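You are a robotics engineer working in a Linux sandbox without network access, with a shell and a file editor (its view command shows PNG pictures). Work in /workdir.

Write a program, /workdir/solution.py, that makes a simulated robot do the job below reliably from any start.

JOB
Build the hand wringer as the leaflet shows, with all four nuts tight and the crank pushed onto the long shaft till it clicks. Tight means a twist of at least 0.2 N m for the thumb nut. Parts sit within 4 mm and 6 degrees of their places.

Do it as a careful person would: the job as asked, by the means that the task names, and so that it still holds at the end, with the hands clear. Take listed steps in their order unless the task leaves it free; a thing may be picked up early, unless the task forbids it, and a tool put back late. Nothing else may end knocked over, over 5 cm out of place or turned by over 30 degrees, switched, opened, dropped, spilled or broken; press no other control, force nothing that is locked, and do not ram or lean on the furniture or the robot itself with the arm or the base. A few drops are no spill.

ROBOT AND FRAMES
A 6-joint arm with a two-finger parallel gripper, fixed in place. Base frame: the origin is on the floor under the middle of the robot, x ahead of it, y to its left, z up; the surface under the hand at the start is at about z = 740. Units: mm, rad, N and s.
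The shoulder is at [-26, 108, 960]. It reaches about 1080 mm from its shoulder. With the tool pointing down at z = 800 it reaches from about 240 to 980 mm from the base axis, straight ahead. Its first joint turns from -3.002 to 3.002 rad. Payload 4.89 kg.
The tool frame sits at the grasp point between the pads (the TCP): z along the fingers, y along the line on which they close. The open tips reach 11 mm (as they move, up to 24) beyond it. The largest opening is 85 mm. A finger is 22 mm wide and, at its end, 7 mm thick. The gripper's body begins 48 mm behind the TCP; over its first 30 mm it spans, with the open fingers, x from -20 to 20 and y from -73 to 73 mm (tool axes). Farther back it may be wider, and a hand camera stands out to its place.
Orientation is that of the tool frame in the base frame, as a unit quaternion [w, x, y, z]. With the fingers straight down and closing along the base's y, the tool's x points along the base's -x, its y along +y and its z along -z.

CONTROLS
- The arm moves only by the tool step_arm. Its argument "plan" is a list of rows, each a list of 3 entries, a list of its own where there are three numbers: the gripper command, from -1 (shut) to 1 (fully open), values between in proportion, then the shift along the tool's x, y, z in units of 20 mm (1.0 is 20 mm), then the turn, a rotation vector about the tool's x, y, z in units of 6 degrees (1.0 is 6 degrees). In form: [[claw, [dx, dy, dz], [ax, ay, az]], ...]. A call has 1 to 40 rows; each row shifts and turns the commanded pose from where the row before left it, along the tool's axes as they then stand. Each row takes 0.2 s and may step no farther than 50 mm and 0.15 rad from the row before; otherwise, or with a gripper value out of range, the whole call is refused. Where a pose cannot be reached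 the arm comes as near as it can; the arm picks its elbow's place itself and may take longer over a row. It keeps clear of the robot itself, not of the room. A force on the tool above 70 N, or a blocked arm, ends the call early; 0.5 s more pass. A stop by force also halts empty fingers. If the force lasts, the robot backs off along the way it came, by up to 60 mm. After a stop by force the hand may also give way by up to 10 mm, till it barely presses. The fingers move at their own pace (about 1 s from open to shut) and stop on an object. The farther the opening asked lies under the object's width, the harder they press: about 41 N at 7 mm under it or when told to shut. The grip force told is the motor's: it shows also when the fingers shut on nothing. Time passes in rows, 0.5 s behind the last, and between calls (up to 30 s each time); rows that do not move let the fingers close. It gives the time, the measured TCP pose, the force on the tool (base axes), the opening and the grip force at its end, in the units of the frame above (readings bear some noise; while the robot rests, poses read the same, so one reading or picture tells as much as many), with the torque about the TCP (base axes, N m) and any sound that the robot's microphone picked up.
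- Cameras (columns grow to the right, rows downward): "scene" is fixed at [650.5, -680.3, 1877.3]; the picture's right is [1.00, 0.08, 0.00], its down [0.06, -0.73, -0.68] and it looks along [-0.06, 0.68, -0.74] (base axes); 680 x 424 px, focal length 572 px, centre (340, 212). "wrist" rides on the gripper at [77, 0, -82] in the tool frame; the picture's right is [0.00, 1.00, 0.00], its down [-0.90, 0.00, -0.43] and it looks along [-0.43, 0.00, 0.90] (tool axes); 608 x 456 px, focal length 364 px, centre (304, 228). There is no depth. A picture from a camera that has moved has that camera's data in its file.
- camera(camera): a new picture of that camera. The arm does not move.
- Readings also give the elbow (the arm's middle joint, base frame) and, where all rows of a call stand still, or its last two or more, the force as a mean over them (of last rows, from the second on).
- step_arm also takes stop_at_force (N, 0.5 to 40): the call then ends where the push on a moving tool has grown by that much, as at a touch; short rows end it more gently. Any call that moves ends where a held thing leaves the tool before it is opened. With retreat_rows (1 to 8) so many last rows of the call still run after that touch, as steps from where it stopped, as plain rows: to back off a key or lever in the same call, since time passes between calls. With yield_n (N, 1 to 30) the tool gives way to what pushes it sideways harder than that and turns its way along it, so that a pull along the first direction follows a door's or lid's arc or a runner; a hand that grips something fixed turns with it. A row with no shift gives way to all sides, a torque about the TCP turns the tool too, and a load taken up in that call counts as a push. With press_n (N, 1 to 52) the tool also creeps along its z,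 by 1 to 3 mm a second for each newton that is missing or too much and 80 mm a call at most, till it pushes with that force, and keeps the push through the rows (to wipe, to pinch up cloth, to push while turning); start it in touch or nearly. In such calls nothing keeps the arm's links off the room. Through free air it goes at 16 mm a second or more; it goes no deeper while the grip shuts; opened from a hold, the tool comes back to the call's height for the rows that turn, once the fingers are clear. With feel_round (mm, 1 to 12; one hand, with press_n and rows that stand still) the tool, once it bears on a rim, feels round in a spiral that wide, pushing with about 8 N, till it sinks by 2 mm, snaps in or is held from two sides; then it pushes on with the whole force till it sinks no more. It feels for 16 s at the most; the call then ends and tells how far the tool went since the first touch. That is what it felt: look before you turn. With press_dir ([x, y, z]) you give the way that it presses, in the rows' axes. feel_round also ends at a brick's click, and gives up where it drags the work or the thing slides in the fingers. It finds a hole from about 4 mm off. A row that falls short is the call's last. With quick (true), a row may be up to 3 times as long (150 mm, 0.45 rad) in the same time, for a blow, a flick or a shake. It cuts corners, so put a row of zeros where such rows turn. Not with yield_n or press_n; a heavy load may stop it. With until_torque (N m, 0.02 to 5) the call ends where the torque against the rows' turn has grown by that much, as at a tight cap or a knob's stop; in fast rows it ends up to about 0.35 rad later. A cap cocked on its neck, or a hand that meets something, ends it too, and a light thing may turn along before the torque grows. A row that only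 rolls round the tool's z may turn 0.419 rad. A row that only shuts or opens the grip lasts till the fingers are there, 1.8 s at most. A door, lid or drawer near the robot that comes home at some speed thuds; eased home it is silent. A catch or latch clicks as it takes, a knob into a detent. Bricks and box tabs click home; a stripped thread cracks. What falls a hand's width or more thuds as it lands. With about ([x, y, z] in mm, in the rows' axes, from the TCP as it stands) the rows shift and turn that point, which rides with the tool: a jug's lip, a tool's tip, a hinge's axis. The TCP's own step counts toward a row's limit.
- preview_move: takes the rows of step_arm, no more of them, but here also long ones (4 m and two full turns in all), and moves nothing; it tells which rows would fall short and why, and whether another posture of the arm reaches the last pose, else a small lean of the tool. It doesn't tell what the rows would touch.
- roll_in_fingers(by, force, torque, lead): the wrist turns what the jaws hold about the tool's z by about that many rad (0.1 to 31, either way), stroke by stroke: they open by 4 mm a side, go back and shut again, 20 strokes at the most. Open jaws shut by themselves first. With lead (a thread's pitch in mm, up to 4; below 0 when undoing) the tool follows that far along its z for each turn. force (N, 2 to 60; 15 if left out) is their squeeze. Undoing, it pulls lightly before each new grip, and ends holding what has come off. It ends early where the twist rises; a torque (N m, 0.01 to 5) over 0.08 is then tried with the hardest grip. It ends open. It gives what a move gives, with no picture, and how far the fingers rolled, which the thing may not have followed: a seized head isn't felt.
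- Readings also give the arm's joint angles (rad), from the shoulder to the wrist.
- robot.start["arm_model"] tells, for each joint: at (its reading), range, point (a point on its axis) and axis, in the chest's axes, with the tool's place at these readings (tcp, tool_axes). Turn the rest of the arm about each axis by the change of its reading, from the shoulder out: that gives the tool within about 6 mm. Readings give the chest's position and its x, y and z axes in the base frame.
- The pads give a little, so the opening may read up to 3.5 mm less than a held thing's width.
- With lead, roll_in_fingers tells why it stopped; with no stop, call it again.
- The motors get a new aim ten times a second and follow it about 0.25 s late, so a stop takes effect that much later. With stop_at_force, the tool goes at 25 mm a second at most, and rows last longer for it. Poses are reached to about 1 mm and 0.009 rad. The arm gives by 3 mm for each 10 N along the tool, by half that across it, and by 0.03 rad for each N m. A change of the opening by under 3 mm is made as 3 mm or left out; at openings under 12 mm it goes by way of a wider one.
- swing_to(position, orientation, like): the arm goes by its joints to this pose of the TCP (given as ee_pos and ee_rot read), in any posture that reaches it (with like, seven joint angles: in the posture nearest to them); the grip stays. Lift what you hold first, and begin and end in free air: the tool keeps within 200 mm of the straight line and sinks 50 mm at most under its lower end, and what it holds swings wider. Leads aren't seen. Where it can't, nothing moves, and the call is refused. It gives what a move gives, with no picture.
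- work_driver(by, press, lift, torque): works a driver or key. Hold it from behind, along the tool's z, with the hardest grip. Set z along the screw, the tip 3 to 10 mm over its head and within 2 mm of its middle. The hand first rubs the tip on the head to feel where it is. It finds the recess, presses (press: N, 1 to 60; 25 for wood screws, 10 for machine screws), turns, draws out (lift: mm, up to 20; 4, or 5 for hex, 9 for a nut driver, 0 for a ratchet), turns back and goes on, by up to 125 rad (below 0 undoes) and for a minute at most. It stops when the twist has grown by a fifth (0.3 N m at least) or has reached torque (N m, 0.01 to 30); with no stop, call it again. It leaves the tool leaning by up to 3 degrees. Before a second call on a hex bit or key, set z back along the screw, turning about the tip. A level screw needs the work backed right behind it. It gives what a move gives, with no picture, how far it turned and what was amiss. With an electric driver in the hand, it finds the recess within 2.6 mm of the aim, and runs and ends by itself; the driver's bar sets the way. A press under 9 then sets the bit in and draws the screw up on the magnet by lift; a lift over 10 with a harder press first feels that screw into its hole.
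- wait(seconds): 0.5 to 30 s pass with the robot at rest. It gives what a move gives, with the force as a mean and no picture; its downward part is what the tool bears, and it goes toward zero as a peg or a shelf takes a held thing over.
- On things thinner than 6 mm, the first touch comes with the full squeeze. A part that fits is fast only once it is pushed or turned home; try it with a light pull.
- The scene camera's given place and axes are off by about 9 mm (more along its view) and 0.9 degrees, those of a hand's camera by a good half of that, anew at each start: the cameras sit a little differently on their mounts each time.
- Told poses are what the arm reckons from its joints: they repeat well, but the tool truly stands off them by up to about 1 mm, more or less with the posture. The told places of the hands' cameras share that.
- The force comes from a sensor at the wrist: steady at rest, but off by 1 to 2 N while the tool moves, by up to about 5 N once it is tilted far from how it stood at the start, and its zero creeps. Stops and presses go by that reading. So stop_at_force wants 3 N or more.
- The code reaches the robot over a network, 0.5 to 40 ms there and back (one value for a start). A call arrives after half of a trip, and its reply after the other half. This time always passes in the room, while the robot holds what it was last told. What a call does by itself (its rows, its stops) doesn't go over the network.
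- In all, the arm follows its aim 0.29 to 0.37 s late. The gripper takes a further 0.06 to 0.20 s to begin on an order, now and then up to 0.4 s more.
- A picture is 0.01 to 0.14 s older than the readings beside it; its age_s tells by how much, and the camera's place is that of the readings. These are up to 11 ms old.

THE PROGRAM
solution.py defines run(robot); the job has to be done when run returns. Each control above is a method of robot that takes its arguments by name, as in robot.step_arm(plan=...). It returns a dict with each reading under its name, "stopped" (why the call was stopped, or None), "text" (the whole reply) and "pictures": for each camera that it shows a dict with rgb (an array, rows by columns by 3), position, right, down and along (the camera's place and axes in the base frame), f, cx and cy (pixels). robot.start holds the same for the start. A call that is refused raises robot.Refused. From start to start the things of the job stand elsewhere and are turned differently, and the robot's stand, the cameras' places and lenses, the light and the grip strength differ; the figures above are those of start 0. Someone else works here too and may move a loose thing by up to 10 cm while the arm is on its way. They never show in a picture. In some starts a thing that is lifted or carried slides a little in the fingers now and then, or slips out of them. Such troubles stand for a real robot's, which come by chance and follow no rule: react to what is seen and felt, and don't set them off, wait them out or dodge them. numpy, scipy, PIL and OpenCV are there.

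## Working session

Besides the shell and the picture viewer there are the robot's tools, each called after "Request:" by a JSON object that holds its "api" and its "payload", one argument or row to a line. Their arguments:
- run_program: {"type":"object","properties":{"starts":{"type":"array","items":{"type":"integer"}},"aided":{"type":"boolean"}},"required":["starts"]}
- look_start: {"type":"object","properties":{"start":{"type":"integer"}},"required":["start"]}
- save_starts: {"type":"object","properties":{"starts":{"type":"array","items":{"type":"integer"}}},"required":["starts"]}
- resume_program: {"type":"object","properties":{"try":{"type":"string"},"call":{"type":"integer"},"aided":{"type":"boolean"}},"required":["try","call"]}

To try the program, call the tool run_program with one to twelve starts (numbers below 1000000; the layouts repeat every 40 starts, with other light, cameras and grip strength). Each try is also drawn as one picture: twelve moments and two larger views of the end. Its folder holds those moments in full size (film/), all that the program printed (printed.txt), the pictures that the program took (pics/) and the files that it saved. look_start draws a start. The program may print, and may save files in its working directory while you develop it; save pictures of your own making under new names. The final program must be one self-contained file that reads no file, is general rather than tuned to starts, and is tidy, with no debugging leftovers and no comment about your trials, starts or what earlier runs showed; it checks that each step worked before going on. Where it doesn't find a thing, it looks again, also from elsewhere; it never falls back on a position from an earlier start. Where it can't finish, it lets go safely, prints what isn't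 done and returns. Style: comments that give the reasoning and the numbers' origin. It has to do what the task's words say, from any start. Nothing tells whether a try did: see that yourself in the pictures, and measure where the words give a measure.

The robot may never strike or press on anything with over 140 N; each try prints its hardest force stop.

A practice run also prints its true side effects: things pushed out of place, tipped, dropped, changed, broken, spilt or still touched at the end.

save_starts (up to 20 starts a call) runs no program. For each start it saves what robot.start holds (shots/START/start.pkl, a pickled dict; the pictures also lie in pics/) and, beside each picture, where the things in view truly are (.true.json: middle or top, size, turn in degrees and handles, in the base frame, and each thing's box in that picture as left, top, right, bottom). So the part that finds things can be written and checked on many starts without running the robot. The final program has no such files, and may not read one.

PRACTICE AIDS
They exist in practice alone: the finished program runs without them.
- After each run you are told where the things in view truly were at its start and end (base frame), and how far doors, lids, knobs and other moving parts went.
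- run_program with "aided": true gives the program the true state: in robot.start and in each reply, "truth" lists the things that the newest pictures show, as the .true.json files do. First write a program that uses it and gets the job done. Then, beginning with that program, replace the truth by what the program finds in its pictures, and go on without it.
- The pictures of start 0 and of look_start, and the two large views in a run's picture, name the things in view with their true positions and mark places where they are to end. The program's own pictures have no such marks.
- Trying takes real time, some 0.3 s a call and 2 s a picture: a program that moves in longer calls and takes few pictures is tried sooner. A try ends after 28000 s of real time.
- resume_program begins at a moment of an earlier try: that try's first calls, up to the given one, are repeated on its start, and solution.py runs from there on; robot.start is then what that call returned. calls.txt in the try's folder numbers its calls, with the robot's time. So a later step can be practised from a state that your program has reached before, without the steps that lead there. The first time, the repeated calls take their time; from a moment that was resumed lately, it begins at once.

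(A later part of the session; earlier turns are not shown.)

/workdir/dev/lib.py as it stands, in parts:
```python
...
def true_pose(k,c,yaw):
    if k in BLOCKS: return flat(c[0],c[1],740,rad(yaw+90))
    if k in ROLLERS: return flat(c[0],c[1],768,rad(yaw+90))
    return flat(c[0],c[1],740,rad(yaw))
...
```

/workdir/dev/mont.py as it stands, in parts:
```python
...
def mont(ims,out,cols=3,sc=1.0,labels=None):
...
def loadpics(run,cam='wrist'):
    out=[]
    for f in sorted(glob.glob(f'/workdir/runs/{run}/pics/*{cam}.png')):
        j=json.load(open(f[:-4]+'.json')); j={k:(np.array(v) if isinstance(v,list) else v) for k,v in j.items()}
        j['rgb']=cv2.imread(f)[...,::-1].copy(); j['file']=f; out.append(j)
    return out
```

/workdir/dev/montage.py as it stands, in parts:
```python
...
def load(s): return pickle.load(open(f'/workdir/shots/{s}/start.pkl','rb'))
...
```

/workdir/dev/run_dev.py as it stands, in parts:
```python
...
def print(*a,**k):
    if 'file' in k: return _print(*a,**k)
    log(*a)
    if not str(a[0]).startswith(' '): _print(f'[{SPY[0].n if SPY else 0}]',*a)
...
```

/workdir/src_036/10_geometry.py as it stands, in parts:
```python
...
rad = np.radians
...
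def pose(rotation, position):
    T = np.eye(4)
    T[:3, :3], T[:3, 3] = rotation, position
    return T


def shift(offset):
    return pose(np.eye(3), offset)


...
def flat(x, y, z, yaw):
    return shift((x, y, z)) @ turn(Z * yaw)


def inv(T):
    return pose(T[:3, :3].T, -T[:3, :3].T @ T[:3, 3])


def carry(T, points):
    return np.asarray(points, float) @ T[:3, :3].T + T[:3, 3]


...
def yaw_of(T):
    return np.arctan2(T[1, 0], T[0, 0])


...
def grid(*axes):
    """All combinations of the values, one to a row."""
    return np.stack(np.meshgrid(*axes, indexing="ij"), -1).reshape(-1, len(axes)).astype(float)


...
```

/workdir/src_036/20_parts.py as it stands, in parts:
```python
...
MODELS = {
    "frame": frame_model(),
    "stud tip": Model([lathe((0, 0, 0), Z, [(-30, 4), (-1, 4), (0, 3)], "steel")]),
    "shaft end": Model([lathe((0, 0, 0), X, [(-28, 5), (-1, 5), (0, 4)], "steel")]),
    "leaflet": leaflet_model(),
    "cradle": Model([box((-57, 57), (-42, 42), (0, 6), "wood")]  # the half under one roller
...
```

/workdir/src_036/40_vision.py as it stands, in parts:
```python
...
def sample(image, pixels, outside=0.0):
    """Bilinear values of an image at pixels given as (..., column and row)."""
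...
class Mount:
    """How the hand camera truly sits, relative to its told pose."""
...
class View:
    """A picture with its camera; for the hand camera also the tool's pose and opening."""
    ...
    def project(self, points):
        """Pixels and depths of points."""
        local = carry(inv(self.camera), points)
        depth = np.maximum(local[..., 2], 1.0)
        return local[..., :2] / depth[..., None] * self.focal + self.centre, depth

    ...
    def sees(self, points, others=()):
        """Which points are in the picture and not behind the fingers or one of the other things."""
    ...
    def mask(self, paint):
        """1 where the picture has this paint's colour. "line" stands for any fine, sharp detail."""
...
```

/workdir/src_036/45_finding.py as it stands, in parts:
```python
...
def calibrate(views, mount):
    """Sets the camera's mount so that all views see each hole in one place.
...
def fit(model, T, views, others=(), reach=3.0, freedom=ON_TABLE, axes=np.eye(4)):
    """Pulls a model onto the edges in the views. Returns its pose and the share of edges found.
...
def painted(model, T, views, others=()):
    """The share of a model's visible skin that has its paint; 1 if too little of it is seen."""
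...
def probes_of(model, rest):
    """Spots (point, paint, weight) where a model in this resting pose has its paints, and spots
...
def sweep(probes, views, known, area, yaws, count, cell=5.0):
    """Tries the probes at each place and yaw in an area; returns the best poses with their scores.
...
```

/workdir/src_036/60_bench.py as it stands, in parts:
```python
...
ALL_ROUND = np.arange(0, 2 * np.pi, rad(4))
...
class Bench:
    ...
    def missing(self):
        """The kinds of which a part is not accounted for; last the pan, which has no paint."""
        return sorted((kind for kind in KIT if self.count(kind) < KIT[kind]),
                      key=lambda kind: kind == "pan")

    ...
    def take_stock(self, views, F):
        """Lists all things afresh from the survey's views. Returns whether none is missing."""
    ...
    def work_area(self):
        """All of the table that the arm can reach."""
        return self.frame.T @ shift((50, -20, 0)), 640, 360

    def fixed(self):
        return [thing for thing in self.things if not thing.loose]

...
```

Request:
{"api": "run_program", "payload": {
  "starts": [148,149,150,151,152,153,154,155,156,157]
}}

```text
start 148: the program ran to its end; ended at 2065 s after 769 calls; force stops 0; side effects: none; picture: runs/036_start148/film.png
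truly, at the start (base frame, mm): lower bearing block middle [617.0, 95.0, 749.0], turned -99.0 degrees; middle bearing block middle [619.0, 483.0, 762.0], turned -116.0 degrees; upper bearing block middle [506.0, 247.0, 754.0], turned 8.0 degrees; rubber buffer middle [672.0, 199.0, 750.0], turned 41.0 degrees; lower bearing block middle [354.0, 317.0, 749.0], turned 30.0 degrees; middle bearing block middle [471.0, 359.0, 762.0], turned 44.0 degrees; upper bearing block middle [758.0, 396.0, 754.0], turned 75.0 degrees; rubber buffer middle [858.0, 171.0, 750.0], turned -36.0 degrees; drive roller middle [324.0, 581.0, 768.0], turned -41.0 degrees; pressure roller middle [272.0, 645.0, 768.0], turned -41.0 degrees; top bar middle [407.0, 511.0, 746.0], turned 40.0 degrees; drip pan middle [912.0, 287.0, 753.0], turned -79.0 degrees; thumb nut middle [452.0, 291.0, 748.0], turned -127.0 degrees; thumb nut middle [566.0, 152.0, 748.0], turned -135.0 degrees; thumb nut middle [753.0, 206.0, 748.0], turned -142.0 degrees; thumb nut middle [942.0, 33.0, 748.0], turned -68.0 degrees
truly, at the end (base frame, mm): lower bearing block middle [505.0, 464.0, 824.0], turned -46.0 degrees; middle bearing block middle [505.0, 464.0, 855.0], turned -45.0 degrees; upper bearing block middle [675.0, 294.0, 891.0], turned -45.0 degrees; rubber buffer middle [674.0, 293.0, 904.0], turned 96.0 degrees; lower bearing block middle [675.0, 293.0, 824.0], turned 135.0 degrees; middle bearing block middle [675.0, 294.0, 855.0], turned 136.0 degrees; upper bearing block middle [505.0, 463.0, 892.0], turned 135.0 degrees; rubber buffer middle [505.0, 463.0, 905.0], turned 9.0 degrees; drive roller middle [599.0, 371.0, 832.0], turned -135.0 degrees; pressure roller middle [591.0, 379.0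, 876.0], turned -135.0 degrees; top bar middle [591.0, 379.0, 921.0], turned -45.0 degrees; drip pan middle [590.0, 379.0, 761.0], turned -45.0 degrees; thumb nut middle [487.0, 445.0, 935.0], turned -123.0 degrees; thumb nut middle [694.0, 312.0, 934.0], turned 156.0 degrees; thumb nut middle [524.0, 482.0, 935.0], turned -137.0 degrees; thumb nut middle [657.0, 275.0, 934.0], turned -116.0 degrees
The wringer is built.

start 149: the program ran to its end; ended at 2721 s after 1061 calls; force stops 0; side effects: none; picture: runs/036_start149/film.png
truly, at the start (base frame, mm): lower bearing block middle [421.0, 493.0, 749.0], turned 93.0 degrees; middle bearing block middle [711.0, 380.0, 762.0], turned 124.0 degrees; upper bearing block middle [673.0, 246.0, 754.0], turned -126.0 degrees; rubber buffer middle [689.0, 306.0, 750.0], turned 51.0 degrees; lower bearing block middle [579.0, 510.0, 749.0], turned 16.0 degrees; middle bearing block middle [825.0, 325.0, 762.0], turned -47.0 degrees; upper bearing block middle [865.0, 553.0, 754.0], turned 2.0 degrees; rubber buffer middle [628.0, 314.0, 750.0], turned -80.0 degrees; drive roller middle [448.0, 705.0, 768.0], turned -45.0 degrees; pressure roller middle [400.0, 772.0, 768.0], turned -45.0 degrees; top bar middle [534.0, 645.0, 746.0], turned 37.0 degrees; drip pan middle [1019.0, 382.0, 753.0], turned 101.0 degrees; thumb nut middle [792.0, 137.0, 748.0], turned 101.0 degrees; thumb nut middle [749.0, 251.0, 748.0], turned 2.0 degrees; thumb nut middle [856.0, 125.0, 748.0], turned -46.0 degrees; thumb nut middle [952.0, 133.0, 748.0], turned -26.0 degrees
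truly, at the end (base frame, mm): lower bearing block middle [647.0, 605.0, 824.0], turned 135.0 degrees; middle bearing block middle [646.0, 605.0, 855.0], turned 135.0 degrees; upper bearing block middle [647.0, 604.0, 892.0], turned -45.0 degrees; rubber buffer middle [818.0, 435.0, 904.0], turned 84.0 degrees; lower bearing block middle [817.0, 435.0, 824.0], turned -45.0 degrees; middle bearing block middle [816.0, 436.0, 855.0], turned 135.0 degrees; upper bearing block middle [817.0, 435.0, 891.0], turned 135.0 degrees; drive roller middle [740.0, 512.0, 832.0], turned -135.0 degrees; pressure roller middle [732.0, 520.0, 876.0], turned -135.0 degrees; top bar middle [732.0, 521.0, 921.0], turned -45.0 degrees; drip pan middle [731.0, 520.0, 761.0], turned -45.0 degrees; thumb nut middle [798.0, 417.0, 934.0], turned 44.0 degrees; thumb nut middle [835.0, 453.0, 934.0], turned 160.0 degrees; thumb nut middle [665.0, 623.0, 935.0], turned -23.0 degrees; thumb nut middle [629.0, 586.0, 935.0], turned -17.0 degrees; wringer crank middle [861.0, 389.0, 799.0], turned -136.0 degrees
Trying again, since the fingers did not get hold of the lower block.
Trying again, since the part has left the fingers.
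Trying again, since the part has left the fingers.
Trying again, since the part has left the fingers.
The wringer is built.

start 150: the program ran to its end; ended at 2529 s after 956 calls; force stops 0; side effects: none; picture: runs/036_start150/film.png
truly, at the start (base frame, mm): lower bearing block middle [499.0, 504.0, 749.0], turned -46.0 degrees; middle bearing block middle [914.0, 430.0, 762.0], turned 11.0 degrees; upper bearing block middle [585.0, 354.0, 754.0], turned -116.0 degrees; rubber buffer middle [656.0, 353.0, 750.0], turned 44.0 degrees; lower bearing block middle [638.0, 433.0, 749.0], turned 25.0 degrees; middle bearing block middle [716.0, 317.0, 762.0], turned 82.0 degrees; upper bearing block middle [571.0, 491.0, 754.0], turned -17.0 degrees; rubber buffer middle [615.0, 281.0, 750.0], turned 93.0 degrees; drive roller middle [441.0, 693.0, 768.0], turned -45.0 degrees; pressure roller middle [392.0, 760.0, 768.0], turned -45.0 degrees; top bar middle [528.0, 646.0, 746.0], turned 45.0 degrees; drip pan middle [1032.0, 291.0, 753.0], turned -61.0 degrees; thumb nut middle [789.0, 126.0, 748.0], turned -37.0 degrees; thumb nut middle [759.0, 222.0, 748.0], turned 22.0 degrees; thumb nut middle [847.0, 365.0, 748.0], turned 122.0 degrees; thumb nut middle [877.0, 112.0, 748.0], turned 140.0 degrees
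truly, at the end (base frame, mm): lower bearing block middle [646.0, 605.0, 824.0], turned -45.0 degrees; middle bearing block middle [817.0, 436.0, 855.0], turned 135.0 degrees; upper bearing block middle [816.0, 435.0, 891.0], turned -45.0 degrees; lower bearing block middle [816.0, 435.0, 824.0], turned -45.0 degrees; rubber buffer middle [815.0, 435.0, 904.0], turned 130.0 degrees; drive roller middle [740.0, 512.0, 832.0], turned -135.0 degrees; pressure roller middle [732.0, 520.0, 876.0], turned -135.0 degrees; top bar middle [732.0, 521.0, 921.0], turned -45.0 degrees; drip pan middle [731.0, 519.0, 761.0], turned 135.0 degrees; thumb nut middle [835.0, 453.0, 934.0], turned 148.0 degrees; thumb nut middle [798.0, 417.0, 934.0], turned 88.0 degrees; wringer crank middle [862.0, 390.0, 799.0], turned -148.0 degrees
The wringer is built.

start 151: the program ran to its end; ended at 1690 s after 643 calls; force stops 0; side effects: none; picture: runs/036_start151/film.png
truly, at the start (base frame, mm): lower bearing block middle [417.0, 372.0, 749.0], turned -67.0 degrees; middle bearing block middle [564.0, 300.0, 762.0], turned 164.0 degrees; upper bearing block middle [455.0, 449.0, 754.0], turned 18.0 degrees; rubber buffer middle [835.0, 312.0, 750.0], turned -46.0 degrees; lower bearing block middle [301.0, 481.0, 749.0], turned 89.0 degrees; middle bearing block middle [744.0, 565.0, 762.0], turned 11.0 degrees; upper bearing block middle [644.0, 261.0, 754.0], turned 138.0 degrees; rubber buffer middle [482.0, 305.0, 750.0], turned -148.0 degrees; drive roller middle [348.0, 660.0, 768.0], turned -44.0 degrees; pressure roller middle [299.0, 726.0, 768.0], turned -44.0 degrees; top bar middle [433.0, 610.0, 746.0], turned 46.0 degrees; drip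 pan middle [891.0, 410.0, 753.0], turned 125.0 degrees; thumb nut middle [707.0, 219.0, 748.0], turned -27.0 degrees; thumb nut middle [543.0, 378.0, 748.0], turned 127.0 degrees; thumb nut middle [728.0, 93.0, 748.0], turned -152.0 degrees; thumb nut middle [951.0, 182.0, 748.0], turned 170.0 degrees
truly, at the end (base frame, mm): lower bearing block middle [541.0, 569.0, 824.0], turned -45.0 degrees; middle bearing block middle [541.0, 568.0, 855.0], turned 135.0 degrees; upper bearing block middle [710.0, 399.0, 891.0], turned -45.0 degrees; rubber buffer middle [711.0, 399.0, 904.0], turned -20.0 degrees; lower bearing block middle [711.0, 400.0, 824.0], turned 135.0 degrees; middle bearing block middle [711.0, 399.0, 855.0], turned -45.0 degrees; upper bearing block middle [540.0, 569.0, 892.0], turned 135.0 degrees; drive roller middle [635.0, 476.0, 832.0], turned -135.0 degrees; pressure roller middle [626.0, 483.0, 876.0], turned -135.0 degrees; top bar middle [626.0, 485.0, 921.0], turned -45.0 degrees; drip pan middle [625.0, 484.0, 761.0], turned 135.0 degrees; thumb nut middle [692.0, 381.0, 934.0], turned -82.0 degrees; thumb nut middle [523.0, 551.0, 935.0], turned 137.0 degrees; thumb nut middle [729.0, 418.0, 934.0], turned 138.0 degrees; thumb nut middle [559.0, 588.0, 935.0], turned -179.0 degrees; wringer crank middle [756.0, 353.0, 799.0], turned -136.0 degrees
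Trying again, since the fingers did not get hold of the pan.
The wringer is built.

start 152: the program ran to its end; ended at 1399 s after 506 calls; force stops 0; side effects: none; picture: runs/036_start152/film.png
truly, at the start (base frame, mm): lower bearing block middle [449.0, -366.0, 749.0], turned 175.0 degrees; middle bearing block middle [781.0, -97.0, 762.0], turned -108.0 degrees; upper bearing block middle [544.0, -243.0, 754.0], turned 12.0 degrees; rubber buffer middle [799.0, -354.0, 750.0], turned 23.0 degrees; lower bearing block middle [532.0, -360.0, 749.0], turned 105.0 degrees; middle bearing block middle [604.0, -292.0, 762.0], turned -180.0 degrees; upper bearing block middle [554.0, -118.0, 754.0], turned 116.0 degrees; rubber buffer middle [855.0, -434.0, 750.0], turned 114.0 degrees; drive roller middle [651.0, 75.0, 768.0], turned -87.0 degrees; pressure roller middle [661.0, 157.0, 768.0], turned -87.0 degrees; top bar middle [651.0, -22.0, 746.0], turned 0.0 degrees; drip pan middle [791.0, -622.0, 753.0], turned -70.0 degrees; thumb nut middle [737.0, -483.0, 748.0], turned 79.0 degrees; thumb nut middle [538.0, -579.0, 748.0], turned 74.0 degrees; thumb nut middle [479.0, -460.0, 748.0], turned 17.0 degrees; thumb nut middle [466.0, -618.0, 748.0], turned 76.0 degrees
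truly, at the end (base frame, mm): lower bearing block middle [685.0, -130.0, 824.0], turned -90.0 degrees; middle bearing block middle [684.0, -130.0, 855.0], turned -90.0 degrees; upper bearing block middle [544.0, -243.0, 754.0], turned 12.0 degrees; rubber buffer middle [799.0, -354.0, 750.0], turned 23.0 degrees; lower bearing block middle [686.0, -371.0, 824.0], turned 90.0 degrees; middle bearing block middle [685.0, -370.0, 855.0], turned -90.0 degrees; upper bearing block middle [554.0, -118.0, 754.0], turned 116.0 degrees; rubber buffer middle [855.0, -434.0, 750.0], turned 114.0 degrees; drive roller middle [686.0, -262.0, 832.0], turned 0.0 degrees; pressure roller middle [661.0, 157.0, 768.0], turned -87.0 degrees; top bar middle [651.0, -22.0, 746.0], turned 0.0 degrees; drip pan middle [685.0, -250.0, 761.0], turned -90.0 degrees; thumb nut middle [737.0, -483.0, 748.0], turned 79.0 degrees; thumb nut middle [538.0, -579.0, 748.0], turned 74.0 degrees; thumb nut middle [479.0, -460.0, 748.0], turned 17.0 degrees; thumb nut middle [466.0, -618.0, 748.0], turned 76.0 degrees
Trying again, since the pressure roller is not found.
Trying again, since the pressure roller is not found.
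Trying again, since the pressure roller is not found.
Trying again, since the pressure roller is not found.
Stopping, since the pressure roller is not found.
Not done: the pressure roller is not in its place; the left upper block is not in its place; the right upper block is not in its place; the left buffer is not in its place; the right buffer is not in its place; the top bar is not in its place; the back left nut is not in its place; the front right nut is not in its place; the back right nut is not in its place; the front left nut is not in its place; the crank is not in its place; the nuts are not tight.

start 153: the program ran to its end; ended at 2299 s after 853 calls; force stops 0; side effects: none; picture: runs/036_start153/film.png
truly, at the start (base frame, mm): lower bearing block middle [523.0, 238.0, 749.0], turned 154.0 degrees; middle bearing block middle [574.0, -98.0, 762.0], turned -141.0 degrees; upper bearing block middle [711.0, -189.0, 754.0], turned 19.0 degrees; rubber buffer middle [788.0, -203.0, 750.0], turned 88.0 degrees; lower bearing block middle [535.0, 70.0, 749.0], turned -75.0 degrees; middle bearing block middle [507.0, -219.0, 762.0], turned -179.0 degrees; upper bearing block middle [890.0, -57.0, 754.0], turned -164.0 degrees; rubber buffer middle [610.0, 77.0, 750.0], turned -22.0 degrees; drive roller middle [653.0, 322.0, 768.0], turned -89.0 degrees; pressure roller middle [664.0, 404.0, 768.0], turned -89.0 degrees; top bar middle [700.0, 227.0, 746.0], turned -4.0 degrees; drip pan middle [892.0, -312.0, 753.0], turned 102.0 degrees; thumb nut middle [645.0, -161.0, 748.0], turned 138.0 degrees; thumb nut middle [548.0, -347.0, 748.0], turned -58.0 degrees; thumb nut middle [577.0, -272.0, 748.0], turned 49.0 degrees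; thumb nut middle [788.0, -418.0, 748.0], turned 5.0 degrees
truly, at the end (base frame, mm): lower bearing block middle [735.0, -120.0, 824.0], turned 90.0 degrees; middle bearing block middle [735.0, 120.0, 855.0], turned -90.0 degrees; upper bearing block middle [735.0, -120.0, 891.0], turned 90.0 degrees; lower bearing block middle [735.0, 120.0, 824.0], turned -90.0 degrees; middle bearing block middle [736.0, -120.0, 855.0], turned -90.0 degrees; upper bearing block middle [735.0, 120.0, 892.0], turned -90.0 degrees; rubber buffer middle [736.0, -120.0, 904.0], turned -10.0 degrees; drive roller middle [735.0, -12.0, 832.0], turned 180.0 degrees; pressure roller middle [736.0, -1.0, 876.0], turned -180.0 degrees; top bar middle [736.0, -1.0, 921.0], turned -90.0 degrees; drip pan middle [735.0, 0.0, 761.0], turned 90.0 degrees; thumb nut middle [709.0, 120.0, 935.0], turned 117.0 degrees; thumb nut middle [761.0, 120.0, 935.0], turned -37.0 degrees; thumb nut middle [761.0, -120.0, 934.0], turned -4.0 degrees; thumb nut middle [709.0, -120.0, 934.0], turned -59.0 degrees; wringer crank middle [735.0, -184.0, 799.0], turned 174.0 degrees
Trying again, since the part has left the fingers.
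Trying again, since the part has left the fingers.
The wringer is built.

start 154: the program ran to its end; ended at 2253 s after 858 calls; force stops 0; side effects: none; picture: runs/036_start154/film.png
truly, at the start (base frame, mm): lower bearing block middle [663.0, 276.0, 749.0], turned -69.0 degrees; middle bearing block middle [573.0, 286.0, 762.0], turned 72.0 degrees; upper bearing block middle [649.0, 130.0, 754.0], turned -89.0 degrees; rubber buffer middle [537.0, -103.0, 750.0], turned 170.0 degrees; lower bearing block middle [548.0, 394.0, 749.0], turned 17.0 degrees; middle bearing block middle [577.0, 187.0, 762.0], turned -90.0 degrees; upper bearing block middle [591.0, 59.0, 754.0], turned 21.0 degrees; rubber buffer middle [667.0, 62.0, 750.0], turned 54.0 degrees; drive roller middle [688.0, 479.0, 768.0], turned -93.0 degrees; pressure roller middle [705.0, 559.0, 768.0], turned -93.0 degrees; top bar middle [722.0, 381.0, 746.0], turned -1.0 degrees; drip pan middle [910.0, -196.0, 753.0], turned -54.0 degrees; thumb nut middle [938.0, -43.0, 748.0], turned -95.0 degrees; thumb nut middle [643.0, -22.0, 748.0], turned 43.0 degrees; thumb nut middle [766.0, -87.0, 748.0], turned 112.0 degrees; thumb nut middle [597.0, -92.0, 748.0], turned 156.0 degrees
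truly, at the end (base frame, mm): lower bearing block middle [784.0, 270.0, 824.0], turned -90.0 degrees; middle bearing block middle [784.0, 270.0, 855.0], turned 90.0 degrees; upper bearing block middle [785.0, 270.0, 891.0], turned -90.0 degrees; rubber buffer middle [784.0, 31.0, 905.0], turned -166.0 degrees; lower bearing block middle [785.0, 30.0, 824.0], turned -90.0 degrees; middle bearing block middle [786.0, 29.0, 855.0], turned -90.0 degrees; upper bearing block middle [784.0, 30.0, 892.0], turned 90.0 degrees; rubber buffer middle [784.0, 270.0, 904.0], turned 66.0 degrees; drive roller middle [785.0, 138.0, 832.0], turned -180.0 degrees; pressure roller middle [784.0, 152.0, 876.0], turned 0.0 degrees; top bar middle [784.0, 149.0, 921.0], turned 90.0 degrees; drip pan middle [785.0, 150.0, 761.0], turned 90.0 degrees; thumb nut middle [811.0, 270.0, 934.0], turned 91.0 degrees; thumb nut middle [759.0, 30.0, 935.0], turned 172.0 degrees; thumb nut middle [759.0, 270.0, 934.0], turned -45.0 degrees; thumb nut middle [811.0, 30.0, 935.0], turned -54.0 degrees
Trying again, since the part has left the fingers.
Trying again, since the fingers did not get hold of the upper block.
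Trying again, since the part has left the fingers.
Trying again, since the part has left the fingers.
The wringer is built.

start 155: the program ran to its end; ended at 2137 s after 808 calls; force stops 0; side effects: none; picture: runs/036_start155/film.png
truly, at the start (base frame, mm): lower bearing block middle [310.0, 472.0, 749.0], turned 38.0 degrees; middle bearing block middle [495.0, 456.0, 762.0], turned -143.0 degrees; upper bearing block middle [532.0, 341.0, 754.0], turned -56.0 degrees; rubber buffer middle [596.0, 192.0, 750.0], turned -94.0 degrees; lower bearing block middle [400.0, 516.0, 749.0], turned -57.0 degrees; middle bearing block middle [704.0, 304.0, 762.0], turned 129.0 degrees; upper bearing block middle [593.0, 265.0, 754.0], turned -138.0 degrees; rubber buffer middle [356.0, 414.0, 750.0], turned 167.0 degrees; drive roller middle [352.0, 739.0, 768.0], turned -40.0 degrees; pressure roller middle [299.0, 802.0, 768.0], turned -40.0 degrees; top bar middle [414.0, 638.0, 746.0], turned 44.0 degrees; drip pan middle [868.0, 490.0, 753.0], turned -136.0 degrees; thumb nut middle [460.0, 396.0, 748.0], turned -31.0 degrees; thumb nut middle [705.0, 146.0, 748.0], turned 8.0 degrees; thumb nut middle [599.0, 321.0, 748.0], turned -65.0 degrees; thumb nut middle [918.0, 60.0, 748.0], turned -127.0 degrees
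truly, at the end (base frame, mm): lower bearing block middle [675.0, 436.0, 824.0], turned -44.0 degrees; middle bearing block middle [675.0, 435.0, 855.0], turned -45.0 degrees; upper bearing block middle [505.0, 605.0, 892.0], turned -45.0 degrees; rubber buffer middle [504.0, 605.0, 905.0], turned -52.0 degrees; lower bearing block middle [505.0, 605.0, 824.0], turned -45.0 degrees; middle bearing block middle [505.0, 604.0, 855.0], turned 135.0 degrees; upper bearing block middle [675.0, 435.0, 891.0], turned -45.0 degrees; rubber buffer middle [675.0, 434.0, 904.0], turned 178.0 degrees; drive roller middle [599.0, 511.0, 832.0], turned -135.0 degrees; pressure roller middle [591.0, 519.0, 876.0], turned -135.0 degrees; top bar middle [591.0, 521.0, 921.0], turned -45.0 degrees; drip pan middle [591.0, 521.0, 761.0], turned 135.0 degrees; thumb nut middle [487.0, 586.0, 935.0], turned -40.0 degrees; thumb nut middle [694.0, 453.0, 934.0], turned -54.0 degrees; thumb nut middle [524.0, 623.0, 935.0], turned -75.0 degrees; thumb nut middle [657.0, 417.0, 934.0], turned 170.0 degrees
The wringer is built.

start 156: the program ran to its end; ended at 1813 s after 694 calls; force stops 0; side effects: none; picture: runs/036_start156/film.png
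truly, at the start (base frame, mm): lower bearing block middle [376.0, 514.0, 749.0], turned 40.0 degrees; middle bearing block middle [592.0, 282.0, 762.0], turned -40.0 degrees; upper bearing block middle [482.0, 405.0, 754.0], turned 128.0 degrees; rubber buffer middle [814.0, 311.0, 750.0], turned -22.0 degrees; lower bearing block middle [496.0, 500.0, 749.0], turned -29.0 degrees; middle bearing block middle [580.0, 436.0, 762.0], turned -79.0 degrees; upper bearing block middle [660.0, 258.0, 754.0], turned -48.0 degrees; rubber buffer middle [733.0, 563.0, 750.0], turned -128.0 degrees; drive roller middle [402.0, 720.0, 768.0], turned -48.0 degrees; pressure roller middle [358.0, 789.0, 768.0], turned -48.0 degrees; top bar middle [492.0, 648.0, 746.0], turned 47.0 degrees; drip pan middle [940.0, 544.0, 753.0], turned -80.0 degrees; thumb nut middle [843.0, 403.0, 748.0], turned 78.0 degrees; thumb nut middle [752.0, 222.0, 748.0], turned -133.0 degrees; thumb nut middle [718.0, 310.0, 748.0], turned -112.0 degrees; thumb nut middle [759.0, 79.0, 748.0], turned 130.0 degrees
truly, at the end (base frame, mm): lower bearing block middle [745.0, 435.0, 824.0], turned -45.0 degrees; middle bearing block middle [747.0, 435.0, 855.0], turned -45.0 degrees; upper bearing block middle [576.0, 605.0, 892.0], turned 135.0 degrees; rubber buffer middle [576.0, 604.0, 905.0], turned 4.0 degrees; lower bearing block middle [576.0, 604.0, 824.0], turned -45.0 degrees; middle bearing block middle [576.0, 604.0, 855.0], turned -45.0 degrees; upper bearing block middle [746.0, 435.0, 891.0], turned -45.0 degrees; rubber buffer middle [747.0, 435.0, 904.0], turned 7.0 degrees; drive roller middle [670.0, 511.0, 832.0], turned -135.0 degrees; pressure roller middle [662.0, 518.0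, 876.0], turned -135.0 degrees; top bar middle [661.0, 521.0, 921.0], turned -45.0 degrees; drip pan middle [661.0, 520.0, 761.0], turned -44.0 degrees; thumb nut middle [595.0, 623.0, 935.0], turned 90.0 degrees; thumb nut middle [728.0, 416.0, 934.0], turned 158.0 degrees; thumb nut middle [764.0, 453.0, 934.0], turned -166.0 degrees; thumb nut middle [558.0, 586.0, 935.0], turned 161.0 degrees
The wringer is built.

start 157: the program ran to its end; ended at 194 s after 78 calls; force stops 0; side effects: none; picture: runs/036_start157/film.png
truly, at the start (base frame, mm): lower bearing block middle [522.0, 456.0, 749.0], turned -45.0 degrees; middle bearing block middle [666.0, 291.0, 762.0], turned -44.0 degrees; upper bearing block middle [759.0, 319.0, 754.0], turned 30.0 degrees; rubber buffer middle [669.0, 401.0, 750.0], turned -45.0 degrees; lower bearing block middle [461.0, 499.0, 749.0], turned -15.0 degrees; middle bearing block middle [584.0, 423.0, 762.0], turned 90.0 degrees; upper bearing block middle [828.0, 261.0, 754.0], turned 57.0 degrees; rubber buffer middle [780.0, 219.0, 750.0], turned -76.0 degrees; drive roller middle [470.0, 663.0, 768.0], turned -51.0 degrees; pressure roller middle [430.0, 735.0, 768.0], turned -51.0 degrees; top bar middle [594.0, 631.0, 746.0], turned 48.0 degrees; drip pan middle [1035.0, 405.0, 753.0], turned 160.0 degrees; thumb nut middle [975.0, 242.0, 748.0], turned -76.0 degrees; thumb nut middle [633.0, 374.0, 748.0], turned -54.0 degrees; thumb nut middle [921.0, 293.0, 748.0], turned 137.0 degrees; thumb nut middle [784.0, 159.0, 748.0], turned 52.0 degrees
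truly, at the end (base frame, mm): lower bearing block middle [522.0, 456.0, 749.0], turned -45.0 degrees; middle bearing block middle [666.0, 291.0, 762.0], turned -44.0 degrees; upper bearing block middle [759.0, 319.0, 754.0], turned 30.0 degrees; rubber buffer middle [669.0, 401.0, 750.0], turned -45.0 degrees; lower bearing block middle [461.0, 499.0, 749.0], turned -15.0 degrees; middle bearing block middle [584.0, 423.0, 762.0], turned 90.0 degrees; upper bearing block middle [828.0, 261.0, 754.0], turned 57.0 degrees; rubber buffer middle [780.0, 219.0, 750.0], turned -76.0 degrees; drive roller middle [470.0, 663.0, 768.0], turned -51.0 degrees; pressure roller middle [430.0, 735.0, 768.0], turned -51.0 degrees; top bar middle [594.0, 631.0, 746.0], turned 48.0 degrees; drip pan middle [1108.0, 407.0, 753.0], turned 148.0 degrees; thumb nut middle [975.0, 242.0, 748.0], turned -76.0 degrees; thumb nut middle [633.0, 374.0, 748.0], turned -54.0 degrees; thumb nut middle [921.0, 293.0, 748.0], turned 137.0 degrees; thumb nut middle [784.0, 159.0, 748.0], turned 52.0 degrees
Trying again, since the fingers did not get hold of the pan.
Trying again, since the fingers did not get hold of the pan.
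Trying again, since no hold on the pan is in reach.
Trying again, since no hold on the pan is in reach.
Stopping, since no hold on the pan is in reach.
Not done: the drip pan is not in its place; the left lower block is not in its place; the right lower block is not in its place; the drive roller is not in its place; the left middle block is not in its place; the right middle block is not in its place; the pressure roller is not in its place; the left upper block is not in its place; the right upper block is not in its place; the left buffer is not in its place; the right buffer is not in its place; the top bar is not in its place; the back left nut is not in its place; the front right nut is not in its place; the back right nut is not in its place; the front left nut is not in its place; the crank is not in its place; the nuts are not tight.
```

```bash
cd /workdir; ls runs/036_start152 runs/036_start152/pics | head -40; ls runs/036_start152/pics | wc -l; ls runs/036_start157/pics | wc -l; cut -c1-220 runs/036_start157/calls.txt | head -90
```

```text
runs/036_start152:
calls.txt
film
film.png
pics
printed.txt
solution.py

runs/036_start152/pics:
000_scene.json
000_scene.png
000_wrist.json
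000_wrist.png
002_wrist.json
002_wrist.png
005_wrist.json
005_wrist.png
007_wrist.json
007_wrist.png
010_wrist.json
010_wrist.png
013_wrist.json
013_wrist.png
016_wrist.json
016_wrist.png
018_wrist.json
018_wrist.png
021_wrist.json
021_wrist.png
024_wrist.json
024_wrist.png
035_wrist.json
035_wrist.png
063_wrist.json
063_wrist.png
065_wrist.json
065_wrist.png
074_wrist.json
074_wrist.png
090_wrist.json
410
68
1 4.4 s step_arm
2 4.4 s camera
3 7.7 s step_arm
4 7.7 s camera
5 11.4 s step_arm
6 11.4 s camera
7 15.3 s step_arm
8 15.3 s camera
9 18.9 s step_arm
10 18.9 s camera
11 24.2 s step_arm
12 24.2 s camera
13 26.5 s step_arm
14 26.5 s camera
15 29.0 s step_arm
16 29.0 s camera
17 41.8 s step_arm
18 41.8 s camera
19 51.4 s step_arm
20 53.7 s step_arm
21 53.7 s camera
22 55.7 s step_arm
23 60.0 s step_arm
24 61.2 s step_arm
25 62.5 s step_arm
26 64.0 s step_arm
27 66.1 s step_arm
28 71.7 s step_arm
29 71.7 s camera
30 73.6 s step_arm
31 73.6 s camera
32 76.8 s step_arm
33 76.8 s camera
34 89.8 s step_arm
35 89.8 s camera
36 93.1 s step_arm
37 93.1 s camera
38 96.9 s step_arm
39 96.9 s camera
40 100.8 s step_arm
41 100.8 s camera
42 104.2 s step_arm
43 104.2 s camera
44 108.7 s step_arm
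45 108.7 s camera
46 111.2 s step_arm
47 111.3 s camera
48 114.4 s step_arm
49 114.4 s camera
50 126.8 s step_arm
51 126.8 s camera
52 128.8 s step_arm
53 132.9 s step_arm
54 134.2 s step_arm
55 135.4 s step_arm
56 136.7 s step_arm
57 139.0 s step_arm
58 144.6 s step_arm
59 144.6 s camera
60 147.7 s step_arm
61 147.7 s camera
62 150.9 s step_arm
63 150.9 s camera
64 160.9 s step_arm
65 160.9 s camera
66 171.7 s step_arm
67 171.7 s camera
68 173.6 s step_arm
69 173.6 s camera
70 175.6 s step_arm
71 175.6 s camera
72 182.5 s step_arm
73 182.5 s camera
74 184.5 s step_arm
75 184.5 s camera
76 186.4 s step_arm
77 186.4 s camera
78 193.6 s step_arm
```

View /workdir/runs/036_start152/film.png

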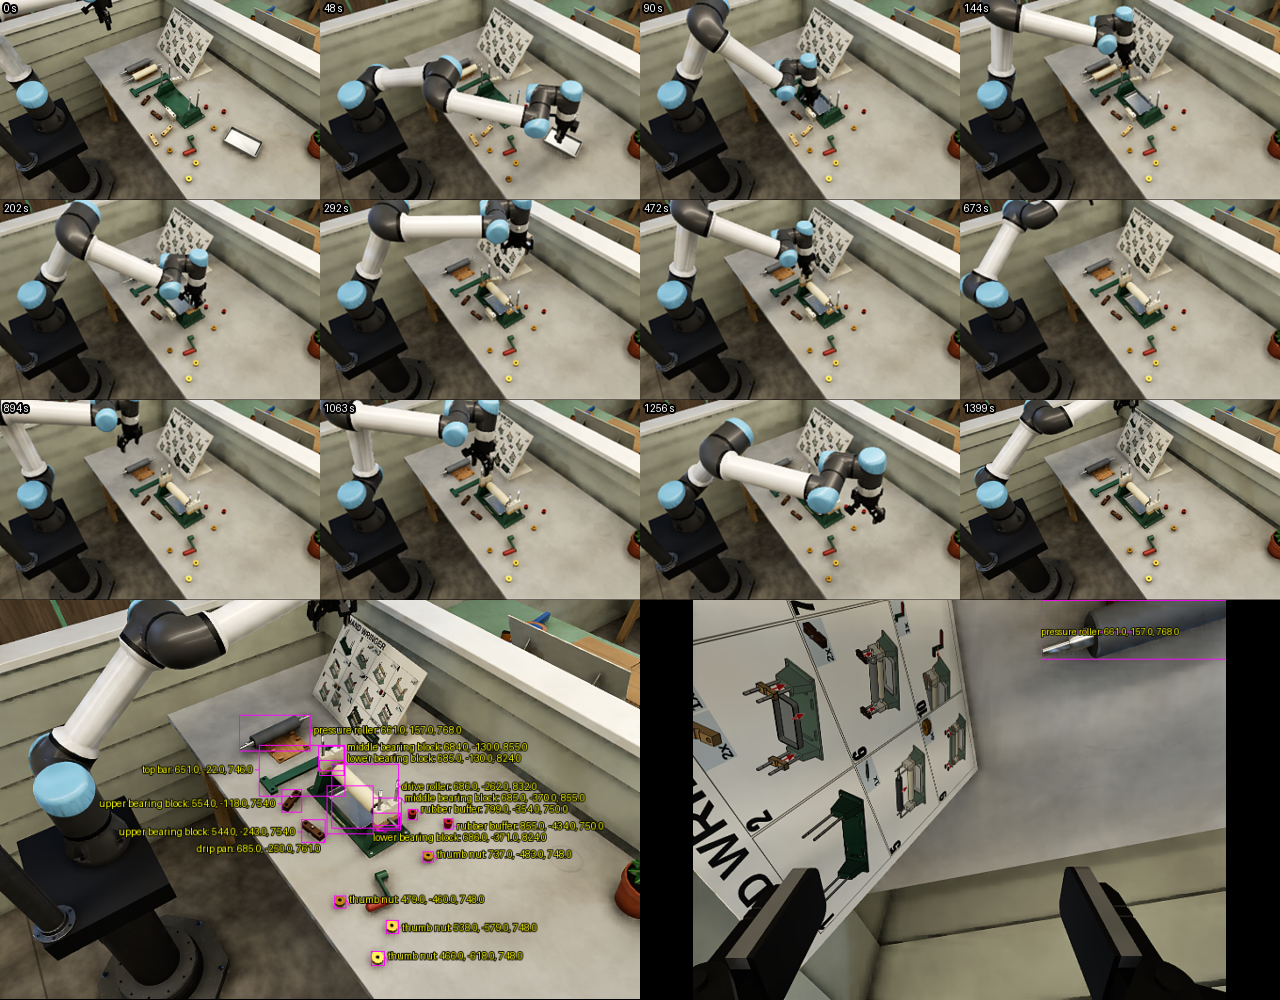

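View /workdir/runs/036_start157/film.png

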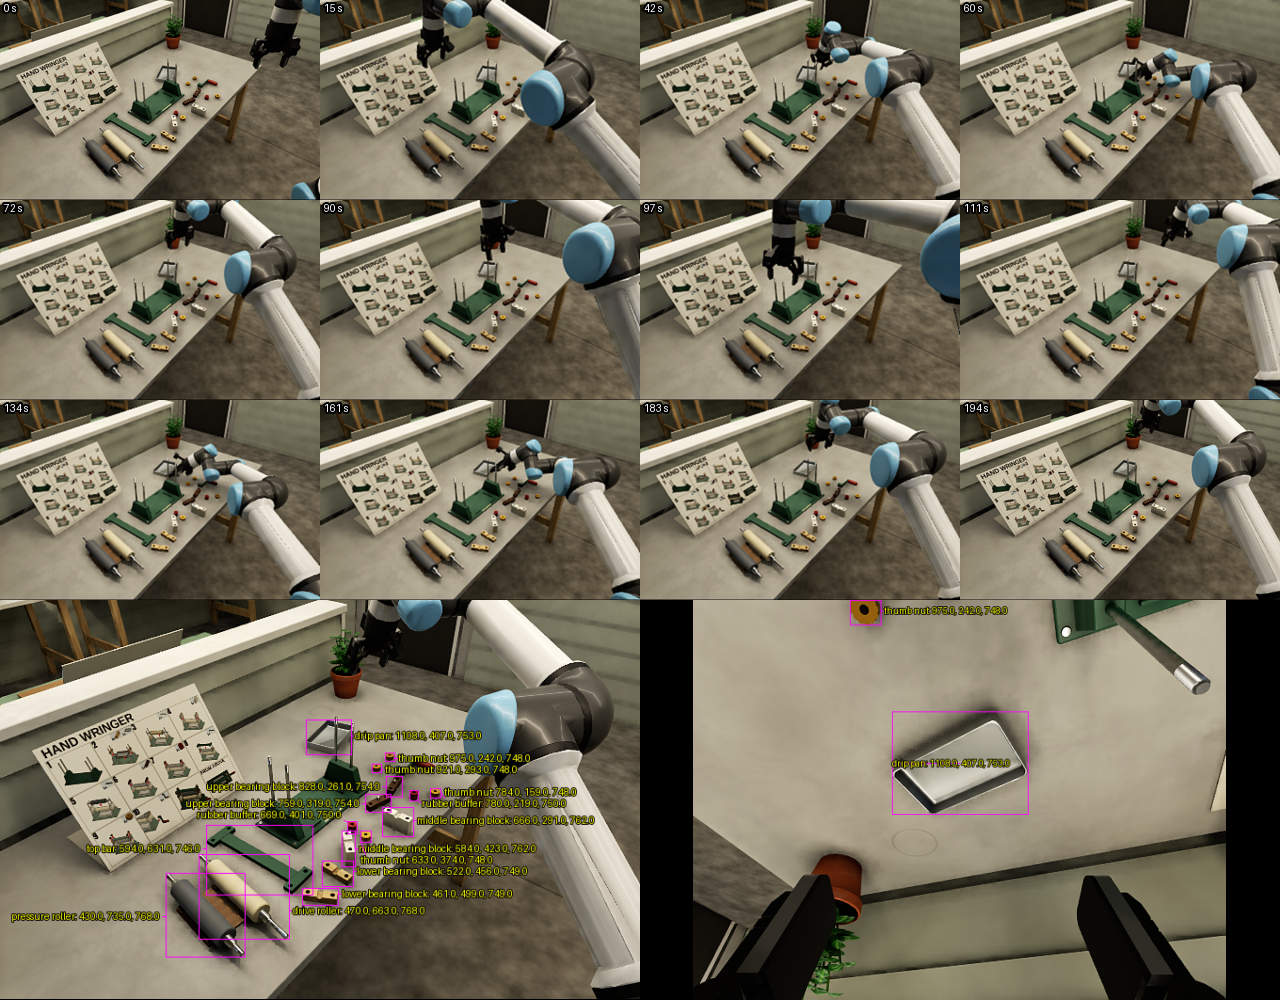

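```bash
cd /workdir && cat runs/036_start152/pics/002_wrist.json; echo; ls runs/036_start152/pics/*.png | xargs -n1 basename | tr '\n' ' ' | cut -c1-1200; echo; ls runs/036_start157/pics/*.png | xargs -n1 basename | tr '\n' ' '; cat dev/mont.py
```

```text
{"position": [538.2, -294.5, 1155.7], "right": [-0.0357, 0.9994, 0.0021], "down": [0.9649, 0.0338, 0.2604], "along": [0.2601, 0.0113, -0.9655], "f": 364.0, "cx": 304.0, "cy": 228.0, "age_s": 0.026}
000_scene.png 000_wrist.png 002_wrist.png 005_wrist.png 007_wrist.png 010_wrist.png 013_wrist.png 016_wrist.png 018_wrist.png 021_wrist.png 024_wrist.png 035_wrist.png 063_wrist.png 065_wrist.png 074_wrist.png 090_wrist.png 093_wrist.png 102_wrist.png 115_wrist.png 117_wrist.png 127_wrist.png 135_wrist.png 138_wrist.png 140_wrist.png 142_wrist.png 145_wrist.png 147_wrist.png 149_wrist.png 151_wrist.png 154_wrist.png 156_wrist.png 158_wrist.png 160_wrist.png 163_wrist.png 165_wrist.png 167_wrist.png 170_wrist.png 172_wrist.png 174_wrist.png 177_wrist.png 179_wrist.png 181_wrist.png 183_wrist.png 185_wrist.png 187_wrist.png 190_wrist.png 192_wrist.png 194_wrist.png 197_wrist.png 199_wrist.png 201_wrist.png 203_wrist.png 206_wrist.png 208_wrist.png 210_wrist.png 218_wrist.png 232_wrist.png 234_wrist.png 243_wrist.png 255_wrist.png 257_wrist.png 259_wrist.png 261_wrist.png 263_wrist.png 265_wrist.png 268_wrist.png 270_wrist.png 272_wrist.png 274_wrist.png 276_wrist.png 278_wrist.png 281_wrist.png 283_wrist.png 285_wrist.png 287_wrist.png 289_wrist.png 291_wrist.png 293_wrist.png 296_wrist.png 298_wrist.png 300_wrist.png 302_wrist.png 304_wrist.png 307_wrist.png 309_wrist.png 311_wrist.

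000_scene.png 000_wrist.png 002_wrist.png 005_wrist.png 007_wrist.png 010_wrist.png 012_wrist.png 015_wrist.png 017_wrist.png 019_wrist.png 022_wrist.png 026_wrist.png 037_wrist.png 039_wrist.png 042_wrist.png 045_wrist.png 047_wrist.png 050_wrist.png 052_wrist.png 055_wrist.png 057_wrist.png 060_wrist.png 062_wrist.png 065_wrist.png 075_wrist.png 077_wrist.png 079_wrist.png 082_wrist.png 085_wrist.png 087_wrist.png 089_wrist.png 092_wrist.png 094_wrist.png 096_wrist.png import cv2,numpy as np,pickle,sys
def mont(ims,out,cols=3,sc=1.0,labels=None):
    o=[]
    for i,im in enumerate(ims):
        im=cv2.resize(np.ascontiguousarray(im),None,fx=sc,fy=sc,interpolation=cv2.INTER_CUBIC if sc>1 else cv2.INTER_AREA)
        cv2.putText(im,str(labels[i] if labels is not None else i),(4,18),0,0.6,(255,0,255),2); o.append(im)
    h=max(i.shape[0] for i in o); w=max(i.shape[1] for i in o)
    o=[np.pad(i,((0,h-i.shape[0]),(0,w-i.shape[1]),(0,0))) for i in o]
    while len(o)%cols: o.append(np.zeros_like(o[0]))
    cv2.imwrite(out,np.vstack([np.hstack(o[i:i+cols]) for i in range(0,len(o),cols)])[...,::-1])
import glob,json
def loadpics(run,cam='wrist'):
    out=[]
    for f in sorted(glob.glob(f'/workdir/runs/{run}/pics/*{cam}.png')):
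        j=json.load(open(f[:-4]+'.json')); j={k:(np.array(v) if isinstance(v,list) else v) for k,v in j.items()}
        j['rgb']=cv2.imread(f)[...,::-1].copy(); j['file']=f; out.append(j)
    return out
```

```bash
cd /workdir/dev && export OMP_NUM_THREADS=1 OPENBLAS_NUM_THREADS=1 && cat > rv.py <<'E'
"""views of a run that was made with the tidy build"""
from lib import *
from mont import loadpics
LENS=pose(np.c_[(0,1,0),(-0.9,0,-0.43),(-0.43,0,0.9)],(77,0,-82))
def run_views(run,start=None):
    lens=pickle.load(open('/workdir/layouts/t0.pkl','rb'))['lens']
    mount=Mount(); vs=[]
    for p in loadpics(run):
        v=View(p,mount); v.tool=v.told@inv(lens); v.opening=85; v.name=p['file'][-13:-10]; vs.append(v)
    return vs,mount
E
cat > t52.py <<'E'
from rv import *
vs,mount=run_views('036_start152')
table,mis=calibrate(vs[:9],mount); print(table,mis)
T=true_pose('pressure roller',(661,157),-87); m=MODELS['pressure roller']; ims=[];lab=[]
for v in vs[:9]+vs[19:60]:
    px,d=v.project(carry(T,(0,0,22)))
    if v.sees(carry(T,[(0,0,22)])).all():
        T2,sc=fit(m,T,[v],(),5); 
        pts=carry(T2,grid(np.arange(-70,71,10),[-8,0,8],[21])); c=sample(np.float32(v.colours),v.project(pts[v.sees(pts)])[0])
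        print(v.name,round(sc,2),'painted',round(painted(m,T2,[v]),2),np.median(c,0),'rgb',np.median(sample(v.rgb,v.project(pts[v.sees(pts)])[0]),0))
        if len(ims)<8: ims+=[v.rgb,np.uint8(np.dstack([v.mask('grey')]*3)*255)]; lab+=[v.name]*2
mont(ims,'/workdir/view/a.png',4,0.55,lab)
E
python t52.py
```

```text
739.4415568943207 0.281885083220647
000 0.79 painted 0.92 [-0.03 -0.06 -0.4 ] rgb [101. 104. 102.]
005 0.81 painted 0.99 [-0.04 -0.08 -0.65] rgb [80. 83. 85.]
138 0.83 painted 0.91 [-0.03 -0.05 -0.37] rgb [103. 103. 101.]
140 0.82 painted 0.92 [-0.03 -0.06 -0.46] rgb [ 99.  99. 100.]
142 0.83 painted 0.99 [-0.04 -0.07 -0.53] rgb [83. 85. 85.]
147 0.79 painted 0.99 [-0.03 -0.06 -0.58] rgb [81. 82. 81.]
149 0.8 painted 1.0 [-0.04 -0.07 -0.49] rgb [96. 99. 99.]
177 0.8 painted 0.9 [-0.03 -0.05 -0.32] rgb [102.  103.5 102. ]
192 0.8 painted 0.88 [-0.05 -0.08 -0.64] rgb [85. 88. 91.]
201 0.76 painted 0.99 [-0.04 -0.09 -0.59] rgb [73.5 77.  80. ]
208 0.77 painted 0.98 [-0.05 -0.09 -0.6 ] rgb [77. 81. 85.]
```

View /workdir/view/a.png

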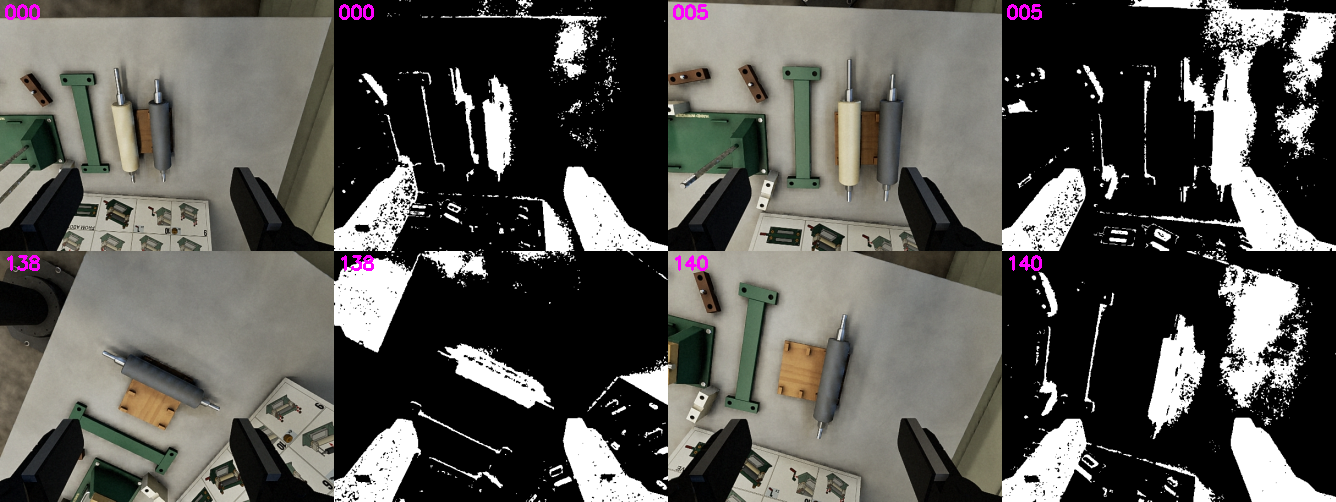

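```bash
cd /workdir/dev && export OMP_NUM_THREADS=1 OPENBLAS_NUM_THREADS=1 && cat > t53.py <<'E'
from rv import *
vs,mount=run_views('036_start152')
table,mis=calibrate(vs[:9],mount)
b=Bench.__new__(Bench); b.table=table; b.held=None
ok=b.take_stock(vs[:9],flat(685,-250,table,rad(-90))); print(ok,b.missing())
T=true_pose('pressure roller',(661,157),-87); m=MODELS['pressure roller']
for views in (vs[:9],vs[19:22],vs[22:40]):
  for P,s in sweep(probes_of(m,shift(Z*28)),views,b.things,b.work_area(),ALL_ROUND,8):
    P=P@shift(Z*28); T2,sc=fit(m,P,views,b.fixed(),5)
    print(np.round(carry(inv(T),P[:3,3])),round(np.degrees(yaw_of(inv(T)@P))),round(s,2),'->',np.round(carry(inv(T),T2[:3,3])),round(sc,2))
  print()
ims=[np.uint8(np.dstack([v.mask('line')]*3)*255) for v in (vs[0],vs[2],vs[21],vs[22])]
mont(ims,'/workdir/view/a.png',4,0.55)
E
python t53.py
```

```text
True []
[ 172. -135.   -1.] 83 0.61 -> [ 176. -135.   -1.] 0.24
[327. 167.  -1.] 19 0.6 -> [332. 163.  -1.] 0.22
[ 171. -145.   -1.] -97 0.6 -> [ 174. -147.   -1.] 0.23
[ 178. -105.   -1.] -97 0.58 -> [ 182. -103.   -1.] 0.24
[-305. -551.   -1.] 103 0.57 -> [-307. -550.   -1.] 0.27
[ 174. -100.   -1.] 83 0.57 -> [180. -95.  -1.] 0.24
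[-314. -531.   -1.] -81 0.56 -> [-314. -527.   -1.] 0.27
[180. -65.  -1.] 83 0.56 -> [184. -65.  -1.] 0.26

[ 150. -169.   -1.] 75 0.54 -> [ 152. -172.   -1.] 0.32
[ 150. -169.   -1.] -105 0.54 -> [ 152. -172.   -1.] 0.32
[-108. -126.   -1.] 115 0.53 -> [-101. -127.   -1.] 0.27
[-250.   42.   -1.] -101 0.52 -> [-256.   38.   -1.] 0.28
[-256.   27.   -1.] 87 0.5 -> [-262.   23.   -1.] 0.41
[ 143. -204.   -1.] -105 0.48 -> [ 144. -199.   -1.] 0.33
[-122.  -95.   -1.] -65 0.46 -> [-116.  -90.   -1.] 0.28
[ 143. -209.   -1.] 75 0.46 -> [ 144. -203.   -1.] 0.33

[174. -85.  -1.] 83 0.46 -> [178. -87.  -1.] 0.19
[ 173. -105.   -1.] -97 0.45 -> [ 176. -106.   -1.] 0.18
[181. -50.  -1.] -97 0.44 -> [183. -49.  -1.] 0.21
[181. -45.  -1.] 83 0.43 -> [184. -45.  -1.] 0.22
[20. 38. -1.] 175 0.4 -> [24. 40. -1.] 0.17
[-35.  41.  -1.] -173 0.4 -> [-35.  39.  -1.] 0.18
[ 167. -135.   -1.] 83 0.4 -> [ 164. -131.   -1.] 0.2
[-262.  -98.   -1.] -97 0.39 -> [-268. -100.   -1.] 0.25
```

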